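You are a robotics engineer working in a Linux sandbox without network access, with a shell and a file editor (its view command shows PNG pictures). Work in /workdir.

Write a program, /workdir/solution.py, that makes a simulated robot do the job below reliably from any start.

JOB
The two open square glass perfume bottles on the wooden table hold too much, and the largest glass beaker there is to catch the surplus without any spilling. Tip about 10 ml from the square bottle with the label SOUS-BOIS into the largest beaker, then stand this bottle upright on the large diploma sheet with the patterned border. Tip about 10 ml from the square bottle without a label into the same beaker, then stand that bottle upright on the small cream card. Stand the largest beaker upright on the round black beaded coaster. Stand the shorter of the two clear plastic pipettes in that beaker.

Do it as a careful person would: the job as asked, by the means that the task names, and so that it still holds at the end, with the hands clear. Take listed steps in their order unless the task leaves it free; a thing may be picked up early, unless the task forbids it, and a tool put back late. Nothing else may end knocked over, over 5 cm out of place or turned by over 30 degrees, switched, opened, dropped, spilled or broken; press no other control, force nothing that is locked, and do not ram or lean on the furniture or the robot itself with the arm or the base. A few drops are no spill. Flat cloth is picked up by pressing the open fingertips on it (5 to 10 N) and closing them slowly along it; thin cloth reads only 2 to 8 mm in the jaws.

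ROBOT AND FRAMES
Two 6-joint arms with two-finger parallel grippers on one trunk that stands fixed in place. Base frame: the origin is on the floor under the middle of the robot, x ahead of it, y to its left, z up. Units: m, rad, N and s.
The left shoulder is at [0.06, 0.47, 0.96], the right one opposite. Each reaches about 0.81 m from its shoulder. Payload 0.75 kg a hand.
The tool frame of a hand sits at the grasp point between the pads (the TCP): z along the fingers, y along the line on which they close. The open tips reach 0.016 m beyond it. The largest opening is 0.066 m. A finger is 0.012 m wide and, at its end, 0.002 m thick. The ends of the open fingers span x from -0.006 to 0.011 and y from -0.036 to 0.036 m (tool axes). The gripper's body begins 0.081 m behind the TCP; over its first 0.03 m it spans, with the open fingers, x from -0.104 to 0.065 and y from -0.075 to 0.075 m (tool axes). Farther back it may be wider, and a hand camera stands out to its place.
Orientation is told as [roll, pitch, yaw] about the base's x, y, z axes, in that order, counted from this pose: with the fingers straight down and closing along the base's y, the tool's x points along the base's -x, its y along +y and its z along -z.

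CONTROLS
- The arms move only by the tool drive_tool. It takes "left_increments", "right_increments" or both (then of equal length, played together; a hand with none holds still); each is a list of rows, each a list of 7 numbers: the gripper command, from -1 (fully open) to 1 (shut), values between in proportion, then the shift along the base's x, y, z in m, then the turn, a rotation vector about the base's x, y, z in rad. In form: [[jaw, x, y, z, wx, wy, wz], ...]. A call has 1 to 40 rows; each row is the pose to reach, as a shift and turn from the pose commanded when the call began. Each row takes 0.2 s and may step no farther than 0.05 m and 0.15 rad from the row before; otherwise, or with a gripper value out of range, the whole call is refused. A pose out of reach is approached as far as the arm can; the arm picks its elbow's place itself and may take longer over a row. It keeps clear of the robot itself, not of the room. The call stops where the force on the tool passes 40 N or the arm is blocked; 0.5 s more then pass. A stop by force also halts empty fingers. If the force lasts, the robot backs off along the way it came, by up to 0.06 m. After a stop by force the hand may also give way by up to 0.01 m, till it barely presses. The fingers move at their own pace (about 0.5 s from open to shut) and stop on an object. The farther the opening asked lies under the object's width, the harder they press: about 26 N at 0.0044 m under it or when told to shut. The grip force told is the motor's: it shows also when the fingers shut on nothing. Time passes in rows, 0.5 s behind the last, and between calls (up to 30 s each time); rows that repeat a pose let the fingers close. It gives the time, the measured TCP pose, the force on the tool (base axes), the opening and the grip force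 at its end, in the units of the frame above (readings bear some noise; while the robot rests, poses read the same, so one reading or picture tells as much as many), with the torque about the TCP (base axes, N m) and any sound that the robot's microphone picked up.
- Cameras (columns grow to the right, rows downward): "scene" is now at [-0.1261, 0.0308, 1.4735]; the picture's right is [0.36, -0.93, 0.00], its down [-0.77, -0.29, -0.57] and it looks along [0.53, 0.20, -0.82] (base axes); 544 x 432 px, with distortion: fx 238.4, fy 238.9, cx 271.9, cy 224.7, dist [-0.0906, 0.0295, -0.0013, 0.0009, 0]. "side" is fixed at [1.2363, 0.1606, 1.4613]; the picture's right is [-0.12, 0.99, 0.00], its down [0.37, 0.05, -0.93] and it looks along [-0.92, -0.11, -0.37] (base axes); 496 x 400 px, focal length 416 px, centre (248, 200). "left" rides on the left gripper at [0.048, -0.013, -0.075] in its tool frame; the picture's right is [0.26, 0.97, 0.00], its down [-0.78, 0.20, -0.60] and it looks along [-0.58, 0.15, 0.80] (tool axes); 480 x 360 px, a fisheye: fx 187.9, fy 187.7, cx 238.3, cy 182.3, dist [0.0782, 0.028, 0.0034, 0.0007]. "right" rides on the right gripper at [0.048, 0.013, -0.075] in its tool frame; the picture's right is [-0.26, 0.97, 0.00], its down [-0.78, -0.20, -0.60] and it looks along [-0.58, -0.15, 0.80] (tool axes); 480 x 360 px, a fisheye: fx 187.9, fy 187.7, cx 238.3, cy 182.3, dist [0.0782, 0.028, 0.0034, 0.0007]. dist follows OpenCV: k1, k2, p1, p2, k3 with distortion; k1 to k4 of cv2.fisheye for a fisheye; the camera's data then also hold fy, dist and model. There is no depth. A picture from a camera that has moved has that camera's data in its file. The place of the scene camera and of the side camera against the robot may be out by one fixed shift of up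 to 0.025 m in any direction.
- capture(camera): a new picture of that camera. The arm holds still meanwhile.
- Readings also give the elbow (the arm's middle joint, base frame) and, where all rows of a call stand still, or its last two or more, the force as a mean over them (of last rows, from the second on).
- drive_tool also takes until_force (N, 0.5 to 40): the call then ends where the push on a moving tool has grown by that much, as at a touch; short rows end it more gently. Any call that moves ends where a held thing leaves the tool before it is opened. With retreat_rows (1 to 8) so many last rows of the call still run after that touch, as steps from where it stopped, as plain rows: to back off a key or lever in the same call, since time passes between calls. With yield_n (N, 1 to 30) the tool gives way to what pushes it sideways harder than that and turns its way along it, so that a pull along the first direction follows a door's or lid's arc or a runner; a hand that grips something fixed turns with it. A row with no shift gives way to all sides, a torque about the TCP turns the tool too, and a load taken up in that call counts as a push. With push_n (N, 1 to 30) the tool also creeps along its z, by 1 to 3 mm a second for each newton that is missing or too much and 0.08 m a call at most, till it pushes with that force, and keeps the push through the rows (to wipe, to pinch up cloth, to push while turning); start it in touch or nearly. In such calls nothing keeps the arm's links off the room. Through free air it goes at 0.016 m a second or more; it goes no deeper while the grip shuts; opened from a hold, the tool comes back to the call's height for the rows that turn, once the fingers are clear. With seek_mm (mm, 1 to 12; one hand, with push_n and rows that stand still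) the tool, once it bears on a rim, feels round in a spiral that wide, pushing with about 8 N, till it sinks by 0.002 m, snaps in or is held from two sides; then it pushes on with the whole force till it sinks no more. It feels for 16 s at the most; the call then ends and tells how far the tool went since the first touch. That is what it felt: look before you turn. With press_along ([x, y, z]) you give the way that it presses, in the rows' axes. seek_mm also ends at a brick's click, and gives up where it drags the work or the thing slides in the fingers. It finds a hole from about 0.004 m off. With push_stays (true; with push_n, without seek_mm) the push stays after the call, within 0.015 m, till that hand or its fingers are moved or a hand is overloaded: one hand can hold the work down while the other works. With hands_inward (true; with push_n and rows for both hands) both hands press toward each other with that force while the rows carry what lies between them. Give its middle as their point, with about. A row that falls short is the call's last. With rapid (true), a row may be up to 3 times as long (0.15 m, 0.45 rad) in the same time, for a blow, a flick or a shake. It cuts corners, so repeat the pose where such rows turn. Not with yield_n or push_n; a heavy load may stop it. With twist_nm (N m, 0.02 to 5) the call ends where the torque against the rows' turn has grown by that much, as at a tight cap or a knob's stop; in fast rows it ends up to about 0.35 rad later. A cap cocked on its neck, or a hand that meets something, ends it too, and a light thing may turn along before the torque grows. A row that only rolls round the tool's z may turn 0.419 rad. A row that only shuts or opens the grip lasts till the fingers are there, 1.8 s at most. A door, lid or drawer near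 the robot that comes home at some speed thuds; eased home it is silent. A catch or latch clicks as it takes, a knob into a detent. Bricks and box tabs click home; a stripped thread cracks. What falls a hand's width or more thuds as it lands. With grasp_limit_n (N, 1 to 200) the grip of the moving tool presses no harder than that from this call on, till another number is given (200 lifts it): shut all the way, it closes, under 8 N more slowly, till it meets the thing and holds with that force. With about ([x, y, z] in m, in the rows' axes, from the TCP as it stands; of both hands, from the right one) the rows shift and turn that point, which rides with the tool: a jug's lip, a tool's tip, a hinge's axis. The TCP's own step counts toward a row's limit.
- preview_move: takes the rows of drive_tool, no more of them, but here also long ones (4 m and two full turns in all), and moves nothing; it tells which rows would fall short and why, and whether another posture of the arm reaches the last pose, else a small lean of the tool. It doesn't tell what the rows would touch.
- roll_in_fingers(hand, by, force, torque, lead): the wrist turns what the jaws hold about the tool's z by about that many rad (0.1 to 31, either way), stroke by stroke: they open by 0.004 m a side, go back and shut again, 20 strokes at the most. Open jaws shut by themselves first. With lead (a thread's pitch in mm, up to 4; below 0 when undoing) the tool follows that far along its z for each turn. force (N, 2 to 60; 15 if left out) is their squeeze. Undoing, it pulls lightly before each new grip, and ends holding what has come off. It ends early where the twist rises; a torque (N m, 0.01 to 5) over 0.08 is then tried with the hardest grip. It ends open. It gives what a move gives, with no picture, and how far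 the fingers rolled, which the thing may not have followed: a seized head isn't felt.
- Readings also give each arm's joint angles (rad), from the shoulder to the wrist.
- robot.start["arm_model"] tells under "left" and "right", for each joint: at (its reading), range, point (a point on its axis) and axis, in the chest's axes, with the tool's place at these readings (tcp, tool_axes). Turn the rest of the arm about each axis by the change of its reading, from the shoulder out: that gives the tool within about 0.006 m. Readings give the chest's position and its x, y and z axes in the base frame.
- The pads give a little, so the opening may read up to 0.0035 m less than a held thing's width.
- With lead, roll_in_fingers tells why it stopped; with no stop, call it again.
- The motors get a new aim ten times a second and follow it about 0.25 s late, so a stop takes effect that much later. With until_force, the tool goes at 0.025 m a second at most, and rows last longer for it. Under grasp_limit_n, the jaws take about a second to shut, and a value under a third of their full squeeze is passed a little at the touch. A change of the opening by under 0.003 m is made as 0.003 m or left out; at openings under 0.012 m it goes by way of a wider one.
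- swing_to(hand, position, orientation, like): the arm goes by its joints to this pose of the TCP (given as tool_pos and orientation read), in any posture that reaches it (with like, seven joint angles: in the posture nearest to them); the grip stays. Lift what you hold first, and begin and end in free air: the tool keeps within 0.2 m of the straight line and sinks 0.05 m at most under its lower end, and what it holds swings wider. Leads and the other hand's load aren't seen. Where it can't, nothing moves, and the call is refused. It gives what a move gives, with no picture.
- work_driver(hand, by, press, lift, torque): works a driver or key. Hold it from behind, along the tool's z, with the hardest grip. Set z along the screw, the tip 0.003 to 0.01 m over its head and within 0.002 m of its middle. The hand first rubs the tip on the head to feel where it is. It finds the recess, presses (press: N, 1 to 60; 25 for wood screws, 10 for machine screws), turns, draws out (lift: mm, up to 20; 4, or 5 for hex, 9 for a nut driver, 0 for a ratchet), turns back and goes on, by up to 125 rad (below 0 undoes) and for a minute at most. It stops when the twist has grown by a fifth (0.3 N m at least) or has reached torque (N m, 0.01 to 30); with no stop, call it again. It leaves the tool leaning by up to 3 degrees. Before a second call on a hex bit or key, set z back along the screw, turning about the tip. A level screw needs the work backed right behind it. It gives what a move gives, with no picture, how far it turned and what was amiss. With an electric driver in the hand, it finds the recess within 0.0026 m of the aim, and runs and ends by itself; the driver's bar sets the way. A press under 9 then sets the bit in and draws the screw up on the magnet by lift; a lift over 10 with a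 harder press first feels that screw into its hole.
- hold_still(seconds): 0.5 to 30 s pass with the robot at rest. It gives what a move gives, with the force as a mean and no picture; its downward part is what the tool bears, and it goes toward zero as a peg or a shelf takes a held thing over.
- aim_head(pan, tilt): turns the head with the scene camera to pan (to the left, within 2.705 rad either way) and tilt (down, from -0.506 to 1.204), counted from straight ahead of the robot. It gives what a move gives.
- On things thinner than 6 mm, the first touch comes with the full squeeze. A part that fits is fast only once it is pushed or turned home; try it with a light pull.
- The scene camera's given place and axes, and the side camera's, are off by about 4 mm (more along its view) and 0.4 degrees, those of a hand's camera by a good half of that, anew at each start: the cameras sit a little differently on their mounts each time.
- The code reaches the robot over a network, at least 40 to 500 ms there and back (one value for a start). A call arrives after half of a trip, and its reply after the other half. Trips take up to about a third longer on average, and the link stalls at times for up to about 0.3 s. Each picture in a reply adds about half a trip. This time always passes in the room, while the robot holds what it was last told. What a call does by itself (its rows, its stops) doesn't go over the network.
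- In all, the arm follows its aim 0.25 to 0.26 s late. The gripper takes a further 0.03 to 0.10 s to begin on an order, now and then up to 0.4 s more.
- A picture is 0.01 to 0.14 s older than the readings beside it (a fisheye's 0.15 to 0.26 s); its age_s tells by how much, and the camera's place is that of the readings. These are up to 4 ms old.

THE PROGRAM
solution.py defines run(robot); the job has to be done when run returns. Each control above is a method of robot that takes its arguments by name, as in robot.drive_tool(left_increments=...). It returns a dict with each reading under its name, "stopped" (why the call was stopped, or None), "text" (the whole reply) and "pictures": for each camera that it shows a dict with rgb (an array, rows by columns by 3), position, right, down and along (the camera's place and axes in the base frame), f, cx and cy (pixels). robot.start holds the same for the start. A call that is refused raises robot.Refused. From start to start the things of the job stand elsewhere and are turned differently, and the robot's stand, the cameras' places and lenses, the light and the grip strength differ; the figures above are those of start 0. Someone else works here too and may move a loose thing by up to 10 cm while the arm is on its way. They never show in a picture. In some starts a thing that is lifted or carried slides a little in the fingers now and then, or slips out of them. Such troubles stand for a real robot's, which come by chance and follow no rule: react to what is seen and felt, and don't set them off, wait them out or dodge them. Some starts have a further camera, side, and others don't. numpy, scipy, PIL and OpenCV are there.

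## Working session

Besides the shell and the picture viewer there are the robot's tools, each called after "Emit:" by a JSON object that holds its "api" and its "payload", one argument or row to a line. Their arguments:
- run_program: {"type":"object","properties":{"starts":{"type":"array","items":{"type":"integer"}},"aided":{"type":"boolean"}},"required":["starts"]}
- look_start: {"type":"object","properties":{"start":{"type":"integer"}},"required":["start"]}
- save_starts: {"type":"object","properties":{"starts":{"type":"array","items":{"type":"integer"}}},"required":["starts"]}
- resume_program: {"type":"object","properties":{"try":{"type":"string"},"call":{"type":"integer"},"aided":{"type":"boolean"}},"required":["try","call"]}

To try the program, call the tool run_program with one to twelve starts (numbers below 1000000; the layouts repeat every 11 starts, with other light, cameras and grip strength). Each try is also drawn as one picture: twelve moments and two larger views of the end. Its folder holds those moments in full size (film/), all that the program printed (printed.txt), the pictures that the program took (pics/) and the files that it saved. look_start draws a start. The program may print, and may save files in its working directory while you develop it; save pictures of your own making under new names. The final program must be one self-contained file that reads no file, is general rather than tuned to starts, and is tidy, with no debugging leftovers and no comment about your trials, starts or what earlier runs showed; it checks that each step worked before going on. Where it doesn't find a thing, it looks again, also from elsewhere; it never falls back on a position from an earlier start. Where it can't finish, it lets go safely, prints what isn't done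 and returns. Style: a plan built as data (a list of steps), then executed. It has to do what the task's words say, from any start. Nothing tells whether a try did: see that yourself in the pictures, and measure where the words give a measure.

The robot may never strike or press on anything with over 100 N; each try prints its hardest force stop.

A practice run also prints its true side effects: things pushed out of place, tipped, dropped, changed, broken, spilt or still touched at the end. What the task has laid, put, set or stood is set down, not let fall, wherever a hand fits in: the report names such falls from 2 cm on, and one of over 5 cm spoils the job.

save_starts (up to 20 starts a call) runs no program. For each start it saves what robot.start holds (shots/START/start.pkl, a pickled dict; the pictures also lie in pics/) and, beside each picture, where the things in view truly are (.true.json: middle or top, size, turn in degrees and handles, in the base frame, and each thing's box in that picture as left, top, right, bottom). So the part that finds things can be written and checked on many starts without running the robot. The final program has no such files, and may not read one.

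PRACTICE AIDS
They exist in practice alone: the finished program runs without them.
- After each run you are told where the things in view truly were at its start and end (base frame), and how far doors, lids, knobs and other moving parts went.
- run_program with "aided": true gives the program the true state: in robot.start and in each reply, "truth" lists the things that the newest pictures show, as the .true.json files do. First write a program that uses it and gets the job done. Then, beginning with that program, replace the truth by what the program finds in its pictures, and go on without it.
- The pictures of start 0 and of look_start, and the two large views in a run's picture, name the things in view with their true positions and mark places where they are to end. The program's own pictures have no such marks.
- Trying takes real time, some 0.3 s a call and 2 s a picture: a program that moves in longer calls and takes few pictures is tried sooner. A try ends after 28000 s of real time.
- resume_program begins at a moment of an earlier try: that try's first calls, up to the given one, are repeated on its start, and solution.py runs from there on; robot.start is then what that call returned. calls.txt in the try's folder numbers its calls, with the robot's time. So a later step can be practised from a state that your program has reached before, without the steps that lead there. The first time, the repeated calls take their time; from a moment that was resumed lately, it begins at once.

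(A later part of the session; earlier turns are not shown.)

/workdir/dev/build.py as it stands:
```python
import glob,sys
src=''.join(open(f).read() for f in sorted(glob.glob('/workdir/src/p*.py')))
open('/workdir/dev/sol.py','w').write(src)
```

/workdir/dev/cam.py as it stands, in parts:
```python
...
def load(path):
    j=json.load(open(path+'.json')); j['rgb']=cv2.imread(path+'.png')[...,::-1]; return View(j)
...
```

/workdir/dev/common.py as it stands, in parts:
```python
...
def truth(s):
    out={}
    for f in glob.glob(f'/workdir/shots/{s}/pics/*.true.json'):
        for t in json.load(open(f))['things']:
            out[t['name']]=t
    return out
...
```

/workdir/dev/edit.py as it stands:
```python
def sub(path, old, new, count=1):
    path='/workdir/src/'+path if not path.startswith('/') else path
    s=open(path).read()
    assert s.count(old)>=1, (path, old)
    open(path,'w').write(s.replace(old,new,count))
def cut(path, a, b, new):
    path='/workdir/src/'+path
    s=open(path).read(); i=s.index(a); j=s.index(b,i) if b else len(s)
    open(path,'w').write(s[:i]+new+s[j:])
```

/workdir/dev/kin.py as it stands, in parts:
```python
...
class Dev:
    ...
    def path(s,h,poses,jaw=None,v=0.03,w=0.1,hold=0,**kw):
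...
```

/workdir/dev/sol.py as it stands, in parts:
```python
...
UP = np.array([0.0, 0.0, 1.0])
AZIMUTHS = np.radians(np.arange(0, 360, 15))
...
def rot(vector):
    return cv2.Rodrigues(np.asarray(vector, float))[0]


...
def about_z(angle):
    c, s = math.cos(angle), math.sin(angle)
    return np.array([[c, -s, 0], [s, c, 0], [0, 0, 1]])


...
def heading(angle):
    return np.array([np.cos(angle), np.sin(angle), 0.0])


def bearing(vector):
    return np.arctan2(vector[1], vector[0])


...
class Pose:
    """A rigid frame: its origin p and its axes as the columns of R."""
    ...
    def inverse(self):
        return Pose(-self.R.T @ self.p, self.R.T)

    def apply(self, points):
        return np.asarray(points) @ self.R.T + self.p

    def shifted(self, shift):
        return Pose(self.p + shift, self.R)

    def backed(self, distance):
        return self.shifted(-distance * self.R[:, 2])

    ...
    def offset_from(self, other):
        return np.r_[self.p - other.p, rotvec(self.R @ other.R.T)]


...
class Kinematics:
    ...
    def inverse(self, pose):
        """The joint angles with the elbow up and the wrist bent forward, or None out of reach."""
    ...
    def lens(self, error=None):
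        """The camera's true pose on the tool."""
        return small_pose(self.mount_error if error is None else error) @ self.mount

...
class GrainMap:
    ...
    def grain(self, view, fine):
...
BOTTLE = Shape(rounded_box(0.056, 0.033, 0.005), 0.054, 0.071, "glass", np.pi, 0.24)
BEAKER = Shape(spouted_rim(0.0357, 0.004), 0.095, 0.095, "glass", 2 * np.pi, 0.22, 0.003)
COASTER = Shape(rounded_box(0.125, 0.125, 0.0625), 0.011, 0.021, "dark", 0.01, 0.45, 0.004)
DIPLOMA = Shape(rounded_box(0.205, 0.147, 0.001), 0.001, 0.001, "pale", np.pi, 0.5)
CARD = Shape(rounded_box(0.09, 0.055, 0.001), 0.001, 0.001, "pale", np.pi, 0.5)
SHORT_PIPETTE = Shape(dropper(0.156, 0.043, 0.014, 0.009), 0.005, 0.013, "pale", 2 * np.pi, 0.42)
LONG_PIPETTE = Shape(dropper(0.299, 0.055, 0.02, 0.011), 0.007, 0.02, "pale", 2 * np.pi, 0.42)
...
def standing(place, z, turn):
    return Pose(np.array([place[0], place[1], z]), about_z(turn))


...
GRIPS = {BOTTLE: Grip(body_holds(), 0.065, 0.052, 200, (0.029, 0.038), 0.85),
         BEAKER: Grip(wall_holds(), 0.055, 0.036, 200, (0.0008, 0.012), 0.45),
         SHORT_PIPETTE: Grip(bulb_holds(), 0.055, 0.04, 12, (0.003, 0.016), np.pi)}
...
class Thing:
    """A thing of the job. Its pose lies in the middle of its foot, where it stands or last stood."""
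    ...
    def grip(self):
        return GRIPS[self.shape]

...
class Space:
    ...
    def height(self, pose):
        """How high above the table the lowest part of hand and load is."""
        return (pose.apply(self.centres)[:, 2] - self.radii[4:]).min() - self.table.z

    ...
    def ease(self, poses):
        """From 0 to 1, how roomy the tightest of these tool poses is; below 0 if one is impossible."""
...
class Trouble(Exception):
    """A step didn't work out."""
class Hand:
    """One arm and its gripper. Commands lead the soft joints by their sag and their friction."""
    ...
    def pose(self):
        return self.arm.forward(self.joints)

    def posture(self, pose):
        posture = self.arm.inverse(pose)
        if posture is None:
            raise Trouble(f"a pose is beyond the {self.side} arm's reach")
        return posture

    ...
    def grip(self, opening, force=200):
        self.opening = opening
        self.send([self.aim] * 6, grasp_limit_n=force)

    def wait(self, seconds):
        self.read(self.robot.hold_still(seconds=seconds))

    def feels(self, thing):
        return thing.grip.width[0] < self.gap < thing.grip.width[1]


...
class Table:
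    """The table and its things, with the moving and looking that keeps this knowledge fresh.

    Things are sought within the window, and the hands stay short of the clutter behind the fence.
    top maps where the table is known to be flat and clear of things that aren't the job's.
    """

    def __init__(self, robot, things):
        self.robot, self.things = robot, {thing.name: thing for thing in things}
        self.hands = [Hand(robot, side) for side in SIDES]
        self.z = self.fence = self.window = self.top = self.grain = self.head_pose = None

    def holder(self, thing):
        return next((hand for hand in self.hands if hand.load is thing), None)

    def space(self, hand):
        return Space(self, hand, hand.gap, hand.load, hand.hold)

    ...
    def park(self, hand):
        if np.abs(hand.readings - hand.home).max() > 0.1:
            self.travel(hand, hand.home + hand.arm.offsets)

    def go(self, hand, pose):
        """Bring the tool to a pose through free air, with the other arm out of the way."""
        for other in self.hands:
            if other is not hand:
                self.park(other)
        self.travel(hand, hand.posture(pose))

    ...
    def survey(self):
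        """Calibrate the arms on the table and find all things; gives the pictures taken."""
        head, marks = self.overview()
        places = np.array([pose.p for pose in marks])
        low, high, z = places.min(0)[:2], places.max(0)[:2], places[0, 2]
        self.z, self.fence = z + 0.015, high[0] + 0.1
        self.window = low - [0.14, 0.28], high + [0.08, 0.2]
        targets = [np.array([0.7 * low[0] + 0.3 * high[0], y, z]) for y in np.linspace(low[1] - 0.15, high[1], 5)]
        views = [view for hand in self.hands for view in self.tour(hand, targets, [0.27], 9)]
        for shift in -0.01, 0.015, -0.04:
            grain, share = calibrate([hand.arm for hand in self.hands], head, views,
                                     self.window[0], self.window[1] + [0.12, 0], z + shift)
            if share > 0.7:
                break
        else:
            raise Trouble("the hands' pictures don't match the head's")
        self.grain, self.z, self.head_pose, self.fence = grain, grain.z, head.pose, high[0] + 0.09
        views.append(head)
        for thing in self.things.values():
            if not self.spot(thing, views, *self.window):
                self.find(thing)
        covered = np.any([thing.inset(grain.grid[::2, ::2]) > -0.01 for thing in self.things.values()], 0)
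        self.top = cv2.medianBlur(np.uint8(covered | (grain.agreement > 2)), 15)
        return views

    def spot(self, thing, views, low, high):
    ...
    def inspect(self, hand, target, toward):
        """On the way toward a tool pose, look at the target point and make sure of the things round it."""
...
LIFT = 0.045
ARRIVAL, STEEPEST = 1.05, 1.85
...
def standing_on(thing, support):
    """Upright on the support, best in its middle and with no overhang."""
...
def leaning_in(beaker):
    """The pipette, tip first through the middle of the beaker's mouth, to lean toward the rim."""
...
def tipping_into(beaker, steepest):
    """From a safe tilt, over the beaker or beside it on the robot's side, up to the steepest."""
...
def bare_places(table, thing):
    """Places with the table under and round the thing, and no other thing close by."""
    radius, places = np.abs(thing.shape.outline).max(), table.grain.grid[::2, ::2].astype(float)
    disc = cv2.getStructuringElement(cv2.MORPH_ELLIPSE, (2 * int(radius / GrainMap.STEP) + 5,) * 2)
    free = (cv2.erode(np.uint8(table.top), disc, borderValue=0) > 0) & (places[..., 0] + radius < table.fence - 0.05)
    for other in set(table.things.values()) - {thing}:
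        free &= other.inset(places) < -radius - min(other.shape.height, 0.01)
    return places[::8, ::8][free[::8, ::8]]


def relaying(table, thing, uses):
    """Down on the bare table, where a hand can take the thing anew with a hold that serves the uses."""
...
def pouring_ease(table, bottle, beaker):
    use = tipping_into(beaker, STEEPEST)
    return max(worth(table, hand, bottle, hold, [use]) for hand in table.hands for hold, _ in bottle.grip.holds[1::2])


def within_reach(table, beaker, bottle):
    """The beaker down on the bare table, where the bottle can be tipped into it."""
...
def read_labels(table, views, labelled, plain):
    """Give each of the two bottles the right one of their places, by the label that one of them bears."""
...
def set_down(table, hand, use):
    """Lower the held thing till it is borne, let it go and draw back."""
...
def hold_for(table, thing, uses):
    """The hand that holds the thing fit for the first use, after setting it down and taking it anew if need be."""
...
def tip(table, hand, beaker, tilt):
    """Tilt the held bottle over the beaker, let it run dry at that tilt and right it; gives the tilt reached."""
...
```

View /workdir/view/a.png

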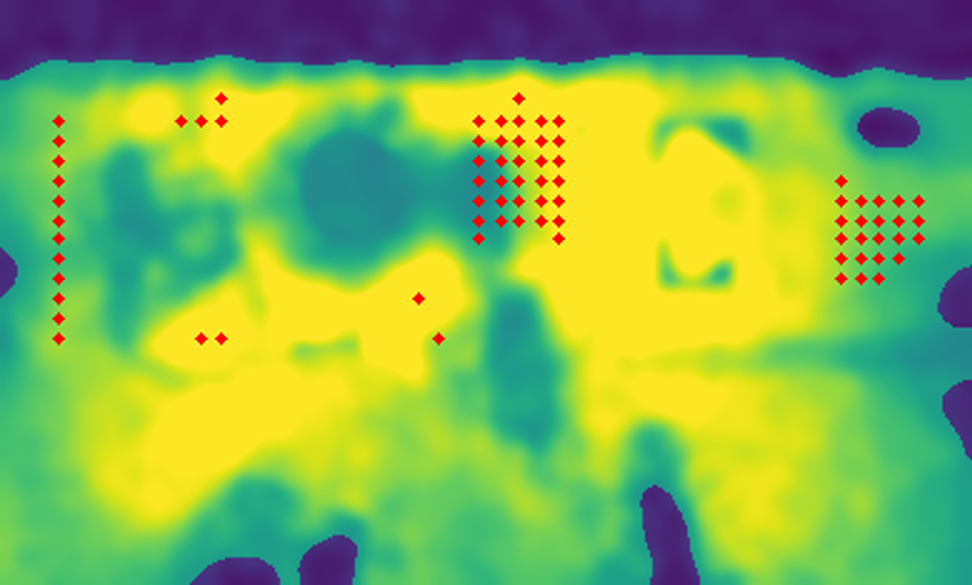

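```bash
cd /workdir/dev && python - <<'EOF'
from edit import *
p='p70_ways.py'
cut(p,'    disc = cv2','    for other in set','''    free = (table.top > radius + 0.018) & (places[..., 0] + radius < table.fence - 0.05)
''')
p='p60_bench.py'
sub(p,'''        self.top = cv2.medianBlur(np.uint8(covered | (grain.agreement > 2)), 15)
''','''        top = cv2.medianBlur(np.uint8(covered | (grain.agreement > 2)), 15)
        self.top = grain.STEP * cv2.distanceTransform(np.pad(top, 1), cv2.DIST_L2, 5)[1:-1, 1:-1]
''')
sub(p,"top maps where the table is known to be flat and clear of things that aren't the job's.","top maps how far each place is from the table's edge and from things that aren't the job's.")
EOF
cat > ../src/p90_run.py <<'EOF'


# ---------------------------------------------------------------- the job

@dataclass(frozen=True)
class Step:
    action: str
    thing: str
    target: str
    millilitres: float = 0


THINGS = {"diploma": DIPLOMA, "card": CARD, "coaster": COASTER, "long pipette": LONG_PIPETTE,
          "short pipette": SHORT_PIPETTE, "beaker": BEAKER, "labelled bottle": BOTTLE, "plain bottle": BOTTLE}

PLAN = [
    Step("pour", "labelled bottle", "beaker", 10),
    Step("stand", "labelled bottle", "diploma"),
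    Step("pour", "plain bottle", "beaker", 10),
    Step("stand", "plain bottle", "card"),
    Step("stand", "beaker", "coaster"),
    Step("insert", "short pipette", "beaker"),
]


def use_for(table, step):
    thing, target = table.things[step.thing], table.things[step.target]
    if step.action == "pour":
        return tipping_into(target, STEEPEST)
    return standing_on(thing, target) if step.action == "stand" else leaning_in(target)


def pour(table, bottle, beaker, uses, step):
    if not pouring_ease(table, bottle, beaker):
        if table.holder(bottle):
            set_down(table, table.holder(bottle), relaying(table, bottle, []))
        use = within_reach(table, beaker, bottle)
        set_down(table, hold_for(table, beaker, [use]), use)
        raise Trouble("the beaker had to be brought nearer")
    hand = hold_for(table, bottle, uses)
    dose(table, hand, beaker, step.millilitres)


def stand(table, thing, support, uses, step):
    hand = hold_for(table, thing, uses)
    set_down(table, hand, uses[0])
    table.inspect(hand, thing.pose.p + thing.shape.level * UP, hand.pose)


def insert(table, thing, beaker, uses, step):
    hand = hold_for(table, thing, uses)
    set_down(table, hand, uses[0])


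ACTIONS = {"pour": pour, "stand": stand, "insert": insert}


def recover(table):
    """After trouble: note what has left the fingers, and lift the hands off the table."""
    for hand in table.hands:
        hand.wait(0.5)
        if hand.load and not hand.feels(hand.load):
            hand.load.pose = standing((hand.pose @ hand.hold.inverse()).p, table.z, 0)
            hand.load = None
        if not hand.load and hand.opening == 0:
            hand.grip(0.045)
        if table.space(hand).height(hand.pose) < 0.03:
            hand.slide(hand.pose.shifted(LIFT * UP) if hand.load else hand.pose.backed(0.055))


def carry_out(table, steps):
    """Do the first of the steps, with a hold that also suits the next ones; several attempts."""
    step = steps[0]
    for attempts_left in range(5, -1, -1):
        try:
            uses = [use_for(table, later) for later in steps if later.thing == step.thing]
            return ACTIONS[step.action](table, table.things[step.thing], table.things[step.target], uses, step)
        except Trouble as trouble:
            if not attempts_left:
                raise
            print(f"Once more, as {trouble}.")
            recover(table)


def run(robot):
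    table = Table(robot, [Thing(name, shape) for name, shape in THINGS.items()])
    steps = list(PLAN)
    try:
        read_labels(table, table.survey(), table.things["labelled bottle"], table.things["plain bottle"])
        while steps:
            carry_out(table, steps)
            steps.pop(0)
    except (Trouble, robot.Refused) as trouble:
        print(f"Giving up, as {trouble}.")
    for hand in table.hands:
        table.park(hand)
    for step in steps:
        print(f"Not done: {step.action} {step.thing} / {step.target}")
EOF
cat > wrap.py <<'EOF'
"""Development wrapper: logs calls, pictures, truth and checkpoints."""
import sol, pickle, os, sys, time, traceback, copy, numpy as np
from sol import *
np.set_printoptions(precision=3,suppress=True,linewidth=200)
NAMES={'diploma':'diploma card','card':'scent test card','coaster':'beaded black coaster','long pipette':'long plastic pipette','short pipette':'short plastic pipette','beaker':'large glass beaker','labelled bottle':'Sous-Bois perfume bottle','plain bottle':'unlabelled perfume bottle'}
class Rec:
    def __init__(s,robot,n=0): s.r=robot; s.start=robot.start; s.Refused=robot.Refused; s.n=n; s.truth={}; s.clock=0; s.last=None
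    def __getattr__(s,name):
        if name.startswith('__'): raise AttributeError(name)
        f=getattr(s.r,name)
        def g(**k):
            rep=f(**k); s.n+=1; s.clock=rep.get('clock',s.clock); s.last=rep
            if name=='capture': s.truth={t['name']:t for t in rep.get('truth') or []}
            if rep.get('stopped'): log('STOPPED',rep['stopped'],rep['text'][:400])
            return rep
        return g
S=dict(t0=time.time(),pic=0,depth=0)
def log(*a):
    r=S.get('rec'); print('[%4d %5.0f %4.0f]'%(r.n,r.clock,time.time()-S['t0']),'  '*S['depth'],*a)
def deg(p): return round(float(np.degrees(bearing(p.R[:,0]))))
def short(a):
    if isinstance(a,Thing): return a.name
    if isinstance(a,Hand): return a.side
    if isinstance(a,(float,np.floating)): return '%.3f'%a
    if isinstance(a,(int,str)): return str(a)
    if isinstance(a,list) and a and isinstance(a[0],Thing): return str([t.name for t in a])
    return ''
def traced(owner,name,after=None):
    f=getattr(owner,name)
    def g(*a,**k):
        log(name,*filter(None,map(short,a))); S['depth']+=1
        try:
            r=f(*a,**k)
            if after: after(r,*a)
            return r
        except Trouble as e: log('Trouble',e); raise
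        finally: S['depth']-=1
    setattr(owner,name,g)
    if owner is sol and name in sol.ACTIONS: sol.ACTIONS[name]=g
def keep(view,tag,hand=None,**more):
    T=S['table']; n=S['pic']; S['pic']+=1
    d=dict(rgb=view.rgb,free=np.packbits(view.free),told=view.told,pose=view.pose,focal=view.focal,centre=view.centre,dist=view.dist,fisheye=view.fisheye,tag=tag,call=S['rec'].n,truth=S['rec'].truth,z=T.z,
           things={k:t.pose for k,t in T.things.items()},**more)
    if hand: d.update(side=hand.side,tool=hand.pose,lens=hand.arm.lens(),hold=hand.hold,load=hand.load and hand.load.name,gap=hand.gap)
    pickle.dump(d,open('v/%03d.pkl'%n,'wb')); return n
def held_error(hand):
    t=S['rec'].truth.get(NAMES[hand.load.name])
    if not t: return ''
    P=hand.pose@hand.hold.inverse(); pip=hand.load.shape is SHORT_PIPETTE
    c=P.apply([0,0,0.006 if pip else hand.load.shape.height/2])
    return 'held err %s tilt %.1f true %s yaw %d true %s gap %.4f'%(np.round((np.array(t['centre'])-c)*1000,0),np.degrees(np.arccos(np.clip(-P.R[2,0] if pip else P.R[2,2],-1,1))),t['tilt'],deg(P),t['yaw'],hand.gap)
def install():
    os.makedirs('v',exist_ok=True); os.makedirs('ck',exist_ok=True)
    look,down,pres=Table.look,Table.look_down,sol.presence
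    def look2(T,hand):
        v=look(T,hand)
        if T.grain:
            n=keep(v,S.get('tag','')or sys._getframe(1).f_code.co_name,hand); log('look',n,hand.side,hand.pose.p,held_error(hand) if hand.load else '')
        return v
    def down2(T):
        v=down(T); keep(v,'head'); return v
    def pres2(shape,views,pose):
        r=pres(shape,views,pose); name=[t.name for t in S['table'].things.values() if t.pose is pose]
        t=S['rec'].truth.get(NAMES[name[0]]) if name else None
        log('presence',name,'fit %.2f share %.2f'%r,'off',t and np.round((np.array(t['centre'])-pose.p)[:2]*1000)); return r
    Table.look,Table.look_down,sol.presence=look2,down2,pres2
    def things(r,T,*a):
        log('z %.4f fence %.3f'%(T.z,T.fence),[(t.name,t.pose.p[:2],deg(t.pose)) for t in T.things.values()])
    traced(Table,'survey',things); traced(sol,'read_labels',things); traced(Table,'find',things)
    traced(sol,'take',lambda h,*a:log('took with',h.side,'pitch %.0f'%np.degrees(np.arctan2(-h.hold.R[2,2],-h.hold.R[2,0])),'gap',h.gap,h.hold.p))
    traced(sol,'set_down',lambda r,T,h,u:log('set',[(t.name,t.pose.p,deg(t.pose)) for t in T.things.values() if t.shape in GRIPS]))
    traced(sol,'tip',lambda r,*a:log('reached',r))
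    for n in ('pour','stand','insert','recover','relaying','within_reach'): traced(sol,n)
    slide=Hand.slide
    def slide2(h,pose,*a,**k):
        slide(h,pose,*a,**k); e=h.pose.offset_from(pose); log('slide',h.side,k.get('touching',''),np.round(e[:3]*1000,1),np.round(np.degrees(e[3:]),1),'F',np.round(S['rec'].last[h.side+'_ft_force']))
    Hand.slide=slide2
    co=sol.carry_out
    def co2(T,steps):
        checkpoint('step%d'%(len(PLAN)-len(steps))); return co(T,steps)
    sol.carry_out=co2
    init=Table.__init__
    def init2(T,*a): init(T,*a); S['table']=T
    Table.__init__=init2
def checkpoint(name):
    T=S['table']
    d=dict(call=S['rec'].n,attrs={k:v for k,v in vars(T).items() if k not in('robot','things','hands')},
        things={n:{k:v for k,v in vars(t).items() if k!='shape'} for n,t in T.things.items()},
        hands=[{k:(v.name if k=='load' and v else v) for k,v in vars(h).items() if k!='robot'} for h in T.hands])
    pickle.dump(d,open('ck/%s.pkl'%name,'wb')); log('checkpoint',name,'call',d['call'])
def restore(path,rec):
    d=pickle.load(open(path,'rb')); T=Table.__new__(Table); vars(T).update(d['attrs']); T.robot=rec; rec.n=d['call']
    T.things={n:Thing(n,THINGS[n]) for n in THINGS}
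    for n,t in T.things.items(): vars(t).update(d['things'][n])
    T.hands=[]
    for a in d['hands']:
        h=Hand.__new__(Hand); vars(h).update(a); h.robot=rec; h.load=a['load'] and T.things[a['load']]; T.hands.append(h)
    S['table']=T; return T
def begin(robot):
    sys.stdout=open('log.txt','w',buffering=1); S['rec']=Rec(robot); S['t0']=time.time(); install(); return S['rec']
def run(robot):
    try: sol.run(begin(robot))
    except Exception: traceback.print_exc(file=sys.stdout)
    log('end')
def resume(robot,run,step,last=6):
    try:
        T=restore('/workdir/runs/%s/ck/step%d.pkl'%(run,step),begin(robot))
        for k in range(step,last): sol.carry_out(T,PLAN[k:])
        for h in T.hands: T.park(h)
    except Exception: traceback.print_exc(file=sys.stdout)
    log('end')
EOF
cat > exp3.py <<'EOF'
from wrap import *
import wrap
def gauge_pose(T,hand):
    best=None; sp=T.space(hand)
    for az,b,r in itertools.product(AZIMUTHS,np.radians(np.arange(-60,61,10)),(0.3,0.36,0.42,0.48)):
        P=Pose(np.r_[(hand.arm.shoulder+r*heading(b))[:2],T.z+0.15],about_z(az))
        if not (T.window[0][0]+0.06<P.p[0] and T.window[0][1]<P.p[1]<T.window[1][1]): continue
        L=[Pose(P.p+0.038*UP,P.R@rot(w))@Pose(-0.038*UP,np.eye(3))@hand.hold for w in ([0,0,0],[0.38,0,0],[-0.38,0,0],[0,-0.35,0],[0,0.35,0])]
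        e=sp.ease(L)
        if e>0:
            sc=e-0.2*np.linalg.norm(hand.posture(L[0])-hand.joints)
            if not best or sc>best[0]: best=sc,L
    return best[1]
def dose(T,hand,beaker,ml):
    L=gauge_pose(T,hand)
    def series(tag,idx):
        for k in idx:
            T.go(hand,L[k]); hand.wait(1); S['tag']='gauge %s %d'%(tag,k); T.look(hand); S['tag']=''
    series('0',range(5))
    for deg in (80,88,96):
        r=sol.tip(T,hand,beaker,np.radians(deg)); series('%.1f'%np.degrees(r),range(5) if deg==96 else (0,1,2))
sol.dose=dose
EOF
python build.py; cat > ../solution.py <<'EOF'
import sys; sys.path.insert(0,'/workdir/dev')
import exp3
from wrap import run
EOF
python -c "import exp3"; cat ../runs/007_start2/calls.txt | head -5
```

```text
1 17.2 s drive_tool
2 17.4 s capture
3 20.5 s drive_tool
4 20.7 s capture
5 24.2 s drive_tool
```

Emit:
{"api": "run_program", "payload": {
  "starts": [0,2,3],
  "aided": true
}}

```text
start 0: the program ran to its end; ended at 993 s after 324 calls; force stops 0; side effects: none; picture: runs/008_start0/film.png
truly, at the start (base frame, m): Sous-Bois perfume bottle middle [0.328, 0.284, 0.975], turned -48.0 degrees; large glass beaker middle [0.427, 0.05, 0.988], turned -90.0 degrees; diploma card middle [0.407, 0.462, 0.94], turned -178.0 degrees; unlabelled perfume bottle middle [0.416, 0.338, 0.975], turned 0.0 degrees; scent test card middle [0.52, 0.16, 0.94], turned -90.0 degrees; beaded black coaster middle [0.394, 0.17, 0.951], turned -176.0 degrees; short plastic pipette middle [0.442, 0.001, 0.945], turned -90.0 degrees; perfume bottle cap middle [0.35, 0.6, 0.952], turned -90.0 degrees; long plastic pipette middle [0.525, 0.546, 0.947], turned -177.0 degrees; small glass funnel middle [0.606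, 0.417, 0.985], turned -90.0 degrees; long glass funnel middle [0.675, 0.413, 1.045], turned -90.0 degrees
truly, at the end (base frame, m): Sous-Bois perfume bottle middle [0.408, 0.462, 0.976], turned 30.0 degrees; large glass beaker middle [0.394, 0.17, 0.995], turned 2.0 degrees; diploma card middle [0.407, 0.461, 0.94], turned -178.0 degrees; unlabelled perfume bottle middle [0.523, 0.158, 0.976], turned -62.0 degrees; scent test card middle [0.52, 0.16, 0.94], turned -90.0 degrees; beaded black coaster middle [0.394, 0.17, 0.951], turned -176.0 degrees; short plastic pipette middle [0.389, 0.158, 1.017], turned -28.0 degrees; perfume bottle cap middle [0.35, 0.6, 0.952], turned -90.0 degrees; long plastic pipette middle [0.525, 0.546, 0.947], turned -177.0 degrees; small glass funnel middle [0.606, 0.417, 0.985], turned -90.0 degrees; long glass funnel middle [0.675, 0.413, 1.045], turned -90.0 degrees

start 2: the program ran to its end; ended at 851 s after 317 calls; force stops 6, the hardest at 40 N; side effects: flacon tipped; flacon is still touched; picture: runs/008_start2/film.png
truly, at the start (base frame, m): Sous-Bois perfume bottle middle [0.365, -0.097, 0.975], turned 96.0 degrees; large glass beaker middle [0.477, -0.35, 0.988], turned -90.0 degrees; diploma card middle [0.457, 0.062, 0.94], turned -178.0 degrees; unlabelled perfume bottle middle [0.465, -0.135, 0.975], turned -114.0 degrees; scent test card middle [0.57, -0.24, 0.94], turned -90.0 degrees; beaded black coaster middle [0.45, -0.25, 0.951], turned -90.0 degrees; perfume bottle cap middle [0.4, 0.2, 0.952], turned -90.0 degrees; long plastic pipette middle [0.575, 0.146, 0.947], turned -177.0 degrees
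truly, at the end (base frame, m): Sous-Bois perfume bottle middle [0.466, 0.05, 0.976], turned 47.0 degrees; large glass beaker middle [0.477, -0.35, 0.988], turned -90.0 degrees; diploma card middle [0.456, 0.06, 0.94], turned -178.0 degrees; unlabelled perfume bottle middle [0.299, -0.472, 1.143], turned 175.0 degrees; scent test card middle [0.57, -0.24, 0.94], turned -90.0 degrees; beaded black coaster middle [0.45, -0.25, 0.951], turned -90.0 degrees; short plastic pipette middle [0.492, -0.399, 0.945], turned -90.0 degrees; perfume bottle cap middle [0.4, 0.2, 0.952], turned -90.0 degrees; long plastic pipette middle [0.575, 0.146, 0.947], turned -177.0 degrees

start 3: the program ran to its end; ended at 863 s after 296 calls; force stops 0; side effects: none; picture: runs/008_start3/film.png
truly, at the start (base frame, m): Sous-Bois perfume bottle middle [0.339, 0.031, 0.975], turned -178.0 degrees; large glass beaker middle [0.377, -0.2, 0.988], turned -90.0 degrees; diploma card middle [0.357, 0.212, 0.94], turned -178.0 degrees; unlabelled perfume bottle middle [0.45, 0.062, 0.975], turned 12.0 degrees; scent test card middle [0.47, -0.09, 0.94], turned -90.0 degrees; beaded black coaster middle [0.341, -0.069, 0.951], turned -85.0 degrees; short plastic pipette middle [0.392, -0.249, 0.945], turned -90.0 degrees; perfume bottle cap middle [0.3, 0.35, 0.952], turned -90.0 degrees; long plastic pipette middle [0.475, 0.296, 0.947], turned -177.0 degrees; small glass funnel middle [0.556, 0.167, 0.985], turned -90.0 degrees
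truly, at the end (base frame, m): Sous-Bois perfume bottle middle [0.356, 0.19, 0.976], turned -118.0 degrees; large glass beaker middle [0.337, -0.071, 0.995], turned 94.0 degrees; diploma card middle [0.356, 0.211, 0.94], turned -178.0 degrees; unlabelled perfume bottle middle [0.467, -0.091, 0.976], turned -31.0 degrees; scent test card middle [0.47, -0.09, 0.94], turned -90.0 degrees; beaded black coaster middle [0.339, -0.07, 0.951], turned -85.0 degrees; short plastic pipette middle [0.35, -0.07, 1.017], turned 97.0 degrees; perfume bottle cap middle [0.3, 0.35, 0.952], turned -90.0 degrees; long plastic pipette middle [0.475, 0.296, 0.947], turned -177.0 degrees; small glass funnel middle [0.556, 0.167, 0.985], turned -90.0 degrees
```

```bash
cd /workdir/runs; cut -c1-210 008_start0/log.txt | grep -v "presence\|look " | head -90
```

```text
[   0     0    0]  survey
[  39   116  339]    z 0.9397 fence 0.590 [('diploma', array([0.407, 0.466]), 2), ('card', array([0.521, 0.165]), 90), ('coaster', array([0.395, 0.174]), 4), ('long pipette', array([0.523, 0.545]), -88), ('shor
[  39   116  339]  read_labels labelled bottle plain bottle
[  39   116  340]    z 0.9397 fence 0.590 [('diploma', array([0.407, 0.466]), 2), ('card', array([0.521, 0.165]), 90), ('coaster', array([0.395, 0.174]), 4), ('long pipette', array([0.523, 0.545]), -88), ('shor
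[  39   116  340]  checkpoint step0 call 39
[  39   116  340]  pour labelled bottle beaker
[  39   116  340]    take labelled bottle
[  46   165  426]      slide left  [-0.1  2.  -1.6] [ 0.2  0.2 -0.4] F [1. 1. 6.]
[  47   166  429]      slide left  [-0.9 -0.3 -1.5] [-0.   0.3  0.1] F [ 0. -0. -3.]
[  49   171  444]      slide left  [ 0.6 -0.8 -0.7] [-0.1 -0.1  0.1] F [  2.  -2. -10.]
[  49   171  444]      took with left pitch 60 gap 0.0338 [-0.     0.     0.037]
[  64   202  553]    tip left beaker 1.396
[  67   220  613]      slide left  [-0.3  0.4 -0.3] [0.6 0.3 0.5] F [-18.  16. -11.]
[  73   245  729]      slide left  [-0.3 -2.7 -7.8] [ 0.5  0.7 -0.3] F [ 9. -8. -1.]
[  73   245  729]      reached 1.3960843264167213
[  83   273  821]    tip left beaker 1.536
[  86   291  877]      slide left  [ 0.4 -0.1 -0.7] [0.5 0.3 0.5] F [-17.  16. -11.]
[  92   319  994]      slide left  [-0.1 -1.4 -7.3] [ 0.6  0.8 -0.4] F [ 12. -12.   2.]
[  92   319  994]      reached 1.5360659885853467
[ 102   346 1071]    tip left beaker 1.676
[ 105   364 1117]      slide left  [ 1.1  0.1 -0.1] [ 0.2 -0.   0.4] F [ 1. -2.  2.]
[ 112   395 1242]      slide left  [ 0.5 -2.2 -8.4] [ 0.4  0.7 -0.6] F [ 13. -12.   3.]
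[ 112   395 1242]      reached 1.6700153162362055
[ 128   436 1372]  checkpoint step1 call 128
[ 128   436 1372]  stand labelled bottle diploma
[ 128   436 1372]    set_down left
[ 131   445 1403]      find plain bottle
[ 142   480 1509]        z 0.9397 fence 0.590 [('diploma', array([0.407, 0.466]), 2), ('card', array([0.521, 0.165]), 90), ('coaster', array([0.395, 0.174]), 4), ('long pipette', array([0.523, 0.545]), -88), ('
[ 146   505 1577]      slide left  [ 0.4 -0.1 -0.3] [-0.1 -0.3  0.1] F [-9.  1. -8.]
[ 147   507 1582]      slide left  [-0.4 -0.3  0.7] [-0.1 -0.3  0.2] F [ 1. -1.  6.]
[ 148   510 1591]      slide left True [1.7 0.5 3.9] [ 0.3  0.  -0.3] F [ 2. -3. 13.]
[ 150   515 1602]      slide left  [0.8 0.1 1. ] [0.3 0.2 0. ] F [ 2.  2. -8.]
[ 150   515 1602]      set [('short pipette', array([0.443, 0.005, 0.94 ]), 0), ('beaker', array([0.43 , 0.054, 0.94 ]), -89), ('labelled bottle', array([0.408, 0.467, 0.941]), 32), ('plain bottle', array([0.41
[ 153   517 1611]  checkpoint step2 call 153
[ 153   517 1611]  pour plain bottle beaker
[ 153   517 1611]    take plain bottle
[ 159   530 1638]      slide left  [ 0.1 -0.3 -0.5] [ 0.  -0.1 -0.1] F [ 1. -2.  7.]
[ 161   534 1650]      slide left  [ 0.7  0.7 -3.1] [0.1 0.3 0.6] F [  2.   1. -10.]
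[ 161   534 1650]      took with left pitch 60 gap 0.0335 [0.    0.    0.038]
[ 176   564 1747]    tip left beaker 1.396
[ 179   579 1785]      slide left  [ 1.7 -1.2  0.6] [-0.  -0.1  0.5] F [ 6. -6.  7.]
[ 180   581 1790]      slide left  [ -0.4   0.3 -11.6] [ 1.1  0.9 -0.2] F [ 14. -14.   2.]
[ 181   582 1794]      slide left  [ 0.6 -0.4  1.8] [-0.3 -0.   0.2] F [  0.  -1. -10.]
[ 182   584 1797]      slide left  [-0.3  0.7 -2.2] [ 0.2  0.2 -0.3] F [ 16. -17.   5.]
[ 183   585 1800]      slide left  [1.  0.3 4.9] [-0.3 -0.4  0.2] F [ -6.   5. -11.]
[ 189   610 1880]      slide left  [-1.1 -1.3 -7.8] [ 0.6  1.1 -0.1] F [ 7. -6. -2.]
[ 189   610 1880]      reached 1.400178614634742
[ 199   634 1944]    tip left beaker 1.536
[ 202   649 1975]      slide left  [-0.2  0.3  0. ] [ 0.4 -0.2  0.3] F [-16.  14. -11.]
[ 208   677 2074]      slide left  [ 0.2 -2.6 -8. ] [ 0.2  0.8 -1.1] F [ 17. -18.   6.]
[ 208   677 2074]      reached 1.5296393578393976
[ 218   701 2129]    tip left beaker 1.676
[ 221   716 2158]      slide left  [-1.1 -0.  -1.6] [0.6 0.2 0.3] F [-18.  16. -11.]
[ 222   717 2161]      slide left  [ 0.7  0.  -0.8] [0.  0.3 0.2] F [ 2. -3. -0.]
[ 229   749 2265]      slide left  [-0.1 -1.6 -7.1] [ 0.7  0.9 -0.5] F [ 12. -13.   3.]
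[ 229   749 2265]      reached 1.6773813766561623
[ 245   786 2349]  checkpoint step3 call 245
[ 245   786 2349]  stand plain bottle card
[ 245   786 2349]    set_down left
[ 250   799 2376]      slide left  [0.4 0.1 0.7] [-0.1 -0.1 -0.1] F [ 2. -0.  4.]
[ 251   801 2382]      slide left True [ 2.1 -1.1  3.8] [-0.4 -0.5 -0.2] F [10. -4. 13.]
[ 253   807 2391]      slide left  [ 2.1 -1.9 -4.2] [ 0.2 -0.  -0. ] F [ 2. -1. -7.]
[ 253   807 2391]      set [('short pipette', array([0.443, 0.005, 0.94 ]), 0), ('beaker', array([0.43 , 0.054, 0.94 ]), -89), ('labelled bottle', array([0.408, 0.467, 0.941]), 32), ('plain bottle', array([0.52
[ 256   809 2398]  checkpoint step4 call 256
[ 256   809 2398]  stand beaker coaster
[ 256   809 2398]    take beaker
[ 262   819 2419]      slide left  [ 0.6 -0.6 -0.6] [ 0.   0.2 -0.1] F [-17.  14. -11.]
[ 263   822 2424]      slide left  [ 0.  -0.   0.1] [ 0.  -0.3 -0.1] F [ 4. -2.  7.]
[ 265   826 2437]      slide left  [-0.4 -0.2 -2. ] [0.2 0.2 0.3] F [-19.  16. -13.]
[ 265   826 2437]      took with left pitch 70 gap 0.005 [-0.017  0.03   0.081]
[ 265   826 2437]    set_down left
[ 270   839 2469]      slide left  [-0.5  1.2 -0. ] [0.  0.1 0.2] F [-0. -1.  2.]
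[ 271   841 2473]      slide left  [-0.1  0.4  1.7] [-0.2 -0.1  0.1] F [ 3. -3.  5.]
[ 272   844 2480]      slide left True [0.2 0.1 7. ] [-0.5 -0.8 -0.3] F [ 2. -2. 15.]
[ 274   848 2489]      slide left  [-0.3 -0.8  2.8] [-0.1 -0.4 -0.1] F [-6. 10. -9.]
[ 274   848 2489]      set [('short pipette', array([0.443, 0.005, 0.94 ]), 0), ('beaker', array([0.395, 0.174, 0.944]), 4), ('labelled bottle', array([0.408, 0.467, 0.941]), 32), ('plain bottle', array([0.524,
[ 277   851 2498]  checkpoint step5 call 277
[ 277   851 2498]  insert short pipette beaker
[ 277   851 2498]    take short pipette
[ 283   862 2522]      slide left  [-1.3  0.8  0.8] [0.1 0.2 0.2] F [ 2. -4.  6.]
[ 285   869 2536]      slide left  [ 1.2 -0.5 -6.2] [-0.1 -0.3 -0. ] F [-10.  16.  -7.]
[ 285   869 2536]      took with left pitch 65 gap 0.0115 [-0.058  0.     0.019]
[ 285   869 2536]    set_down left
[ 289   879 2562]      find card
[ 314   951 2728]        z 0.9397 fence 0.593 [('diploma', array([0.407, 0.466]), 2), ('card', array([0.523, 0.167]), 94), ('coaster', array([0.395, 0.174]), 4), ('long pipette', array([0.523, 0.545]), -88), ('
[ 318   976 2772]      slide left  [ 0.4 -0.7 -0.8] [0.2 0.  0.3] F [ 0. -1.  4.]
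[ 319   979 2781]      slide left  [-1.4  0.9 -4.9] [ 0.1  0.6 -0.1] F [18. -9.  6.]
[ 320   981 2784]      slide left  [ 0.4  0.3 -0.7] [0.1 0.1 0.4] F [ 1. -1. -6.]
[ 321   983 2792]      slide left True [-2.3 -3.   6.8] [-1.  -0.  -0.1] F [10. -7. 10.]
[ 323   988 2801]      slide left  [-1.4  0.3  5. ] [-0.3 -0.7  0. ] F [-17.   6. -10.]
```

```bash
cd /workdir/runs; grep -n "STOPPED" 008_start2/log.txt | head -3 | cut -c1-600; n=$(grep -n STOPPED 008_start2/log.txt | head -1 | cut -d: -f1); sed -n "$((n-28)),$((n+14))p" 008_start2/log.txt | cut -c1-200
```

```text
141:[ 242   709 2158]      STOPPED stopped in row 5 (right hand): the force on the tool passed its limit at 40 N (the readings are from after the stop); the commanded pose is now the measured one clock: 709.1
171:[ 256   734 2214]      STOPPED stopped in row 6 (right hand): the force on the tool passed its limit at 40 N (the readings are from after the stop); the commanded pose is now the measured one clock: 734.5
204:[ 273   765 2283]      STOPPED stopped in row 10 (right hand): the force on the tool passed its limit at 40 N (the readings are from after the stop); the commanded pose is now the measured one clock: 764.7
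[ 198   589 1838]      reached 1.537256546001612
[ 201   596 1859]    look 39 right [ 0.427 -0.162  1.125] held err [-2. -0. -4.] tilt 0.5 true 1 yaw 75 true -106.0 gap 0.0336
[ 204   601 1871]    look 40 right [ 0.426 -0.161  1.129] held err [-4. -0. -4.] tilt 21.4 true 21 yaw 75 true -107.0 gap 0.0336
[ 207   608 1886]    look 41 right [ 0.429 -0.161  1.122] held err [-1. -1. -5.] tilt 20.8 true 21 yaw 75 true -105.0 gap 0.0336
[ 207   608 1886]    tip right beaker 1.676
[ 209   618 1908]      slide right  [-0.3 -0.3 -1.2] [0.1 0.1 0.4] F [-15.  -6.  -9.]
[ 210   618 1910]      look 42 right [ 0.491 -0.379  1.091] held err [ -5.  -8. -10.] tilt 60.1 true 56 yaw 106 true -75.0 gap 0.0336
[ 210   618 1910]      presence ['beaker'] fit 0.36 share 0.03 off [-6. -2.]
[ 216   649 2017]      slide right  [ 0.5 -1.4  2.1] [-0.1 -0.4 -0. ] F [15.  2.  2.]
[ 216   649 2017]      reached 1.677666975964743
[ 219   656 2037]    look 43 right [ 0.426 -0.165  1.128] held err [-2.  3. -8.] tilt 0.7 true 4 yaw 75 true -106.0 gap 0.0336
[ 222   661 2050]    look 44 right [ 0.428 -0.16   1.124] held err [ -6.   5. -12.] tilt 21.4 true 22 yaw 75 true -107.0 gap 0.0333
[ 225   668 2066]    look 45 right [ 0.429 -0.159  1.121] held err [  3.   2. -12.] tilt 20.7 true 21 yaw 75 true -104.0 gap 0.0333
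[ 228   674 2080]    look 46 right [ 0.426 -0.161  1.13 ] held err [ 0.  6. -9.] tilt 20.2 true 24 yaw 75 true -105.0 gap 0.0333
[ 231   681 2094]    look 47 right [ 0.428 -0.163  1.126] held err [ -2.  -2. -14.] tilt 19.8 true 16 yaw 75 true -105.0 gap 0.0333
[ 231   681 2094]  checkpoint step3 call 231
[ 231   681 2094]  stand plain bottle card
[ 231   681 2094]    set_down right
[ 234   694 2122]      look 48 right [ 0.449 -0.264  1.106] held err [ -1. -11. -19.] tilt 12.4 true 3 yaw -60 true 119.0 gap 0.0333
[ 235   694 2124]      presence ['card'] fit 0.90 share 1.00 off [-3. -5.]
[ 235   694 2124]      presence ['coaster'] fit 0.75 share 1.00 off [-4. -4.]
[ 235   694 2124]      presence ['short pipette'] fit 0.65 share 1.00 off [-5. -4.]
[ 235   694 2124]      presence ['beaker'] fit 0.30 share 0.67 off [-6. -2.]
[ 237   701 2138]      slide right  [ 1.8 -0.2  8.6] [ 0.3 -0.6 -0. ] F [ 3.  5. 12.]
[ 238   703 2142]      slide right  [ 5.  -4.   6.2] [-0.2 -1.5 -0.2] F [19. 13. 18.]
[ 239   704 2146]      slide right  [ 3.5 -4.7  5.3] [-0.2 -1.1 -0.4] F [15.  6. 17.]
[ 240   706 2150]      slide right  [ 2.1 -4.2  5.1] [-0.3 -0.6 -0.3] F [ 7. -2. 16.]
[ 241   707 2153]      slide right  [ 1.9 -4.2  5.2] [-0.3 -0.6 -0.3] F [17.  4. 21.]
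[ 242   709 2158]      STOPPED stopped in row 5 (right hand): the force on the tool passed its limit at 40 N (the readings are from after the stop); the commanded pose is now the measured one clock: 7
left_tool_pos: [0.2939, 0.4688, 1.1623]
left_orientation: [-0.007, -0.021, 0.0]
left_ft_force: [1.5, -0.3, 0.5]
left_torque: [0.0, 0.01, 0.01]
left_finger_gap: 0.066
left_finger_force: 0.1
left_joint angles: [0.0, -0.368, 0.0, 1.597, 0.007, 1.894, 0.0]
left_elbow: [0.007, 0.47, 1.2611]
right_tool_pos: [0.5724, -0.2517, 0.9925]
right_orientation: [-0.046, -0.674, -0.754]
right_ft_force
[ 242   709 2158]      Trouble the right arm stopped: stopped in row 5 (right hand): the force on the tool passed its limit at 40 N (the readings are from after the stop); the commanded pose is now th
[ 242   709 2158]    Trouble the right arm stopped: stopped in row 5 (right hand): the force on the tool passed its limit at 40 N (the readings are from after the stop); the commanded pose is now the 
Once more, as the right arm stopped: stopped in row 5 (right hand): the force on the tool passed its limit at 40 N (the readings are from after the stop); the commanded pose is now the measured one.
```

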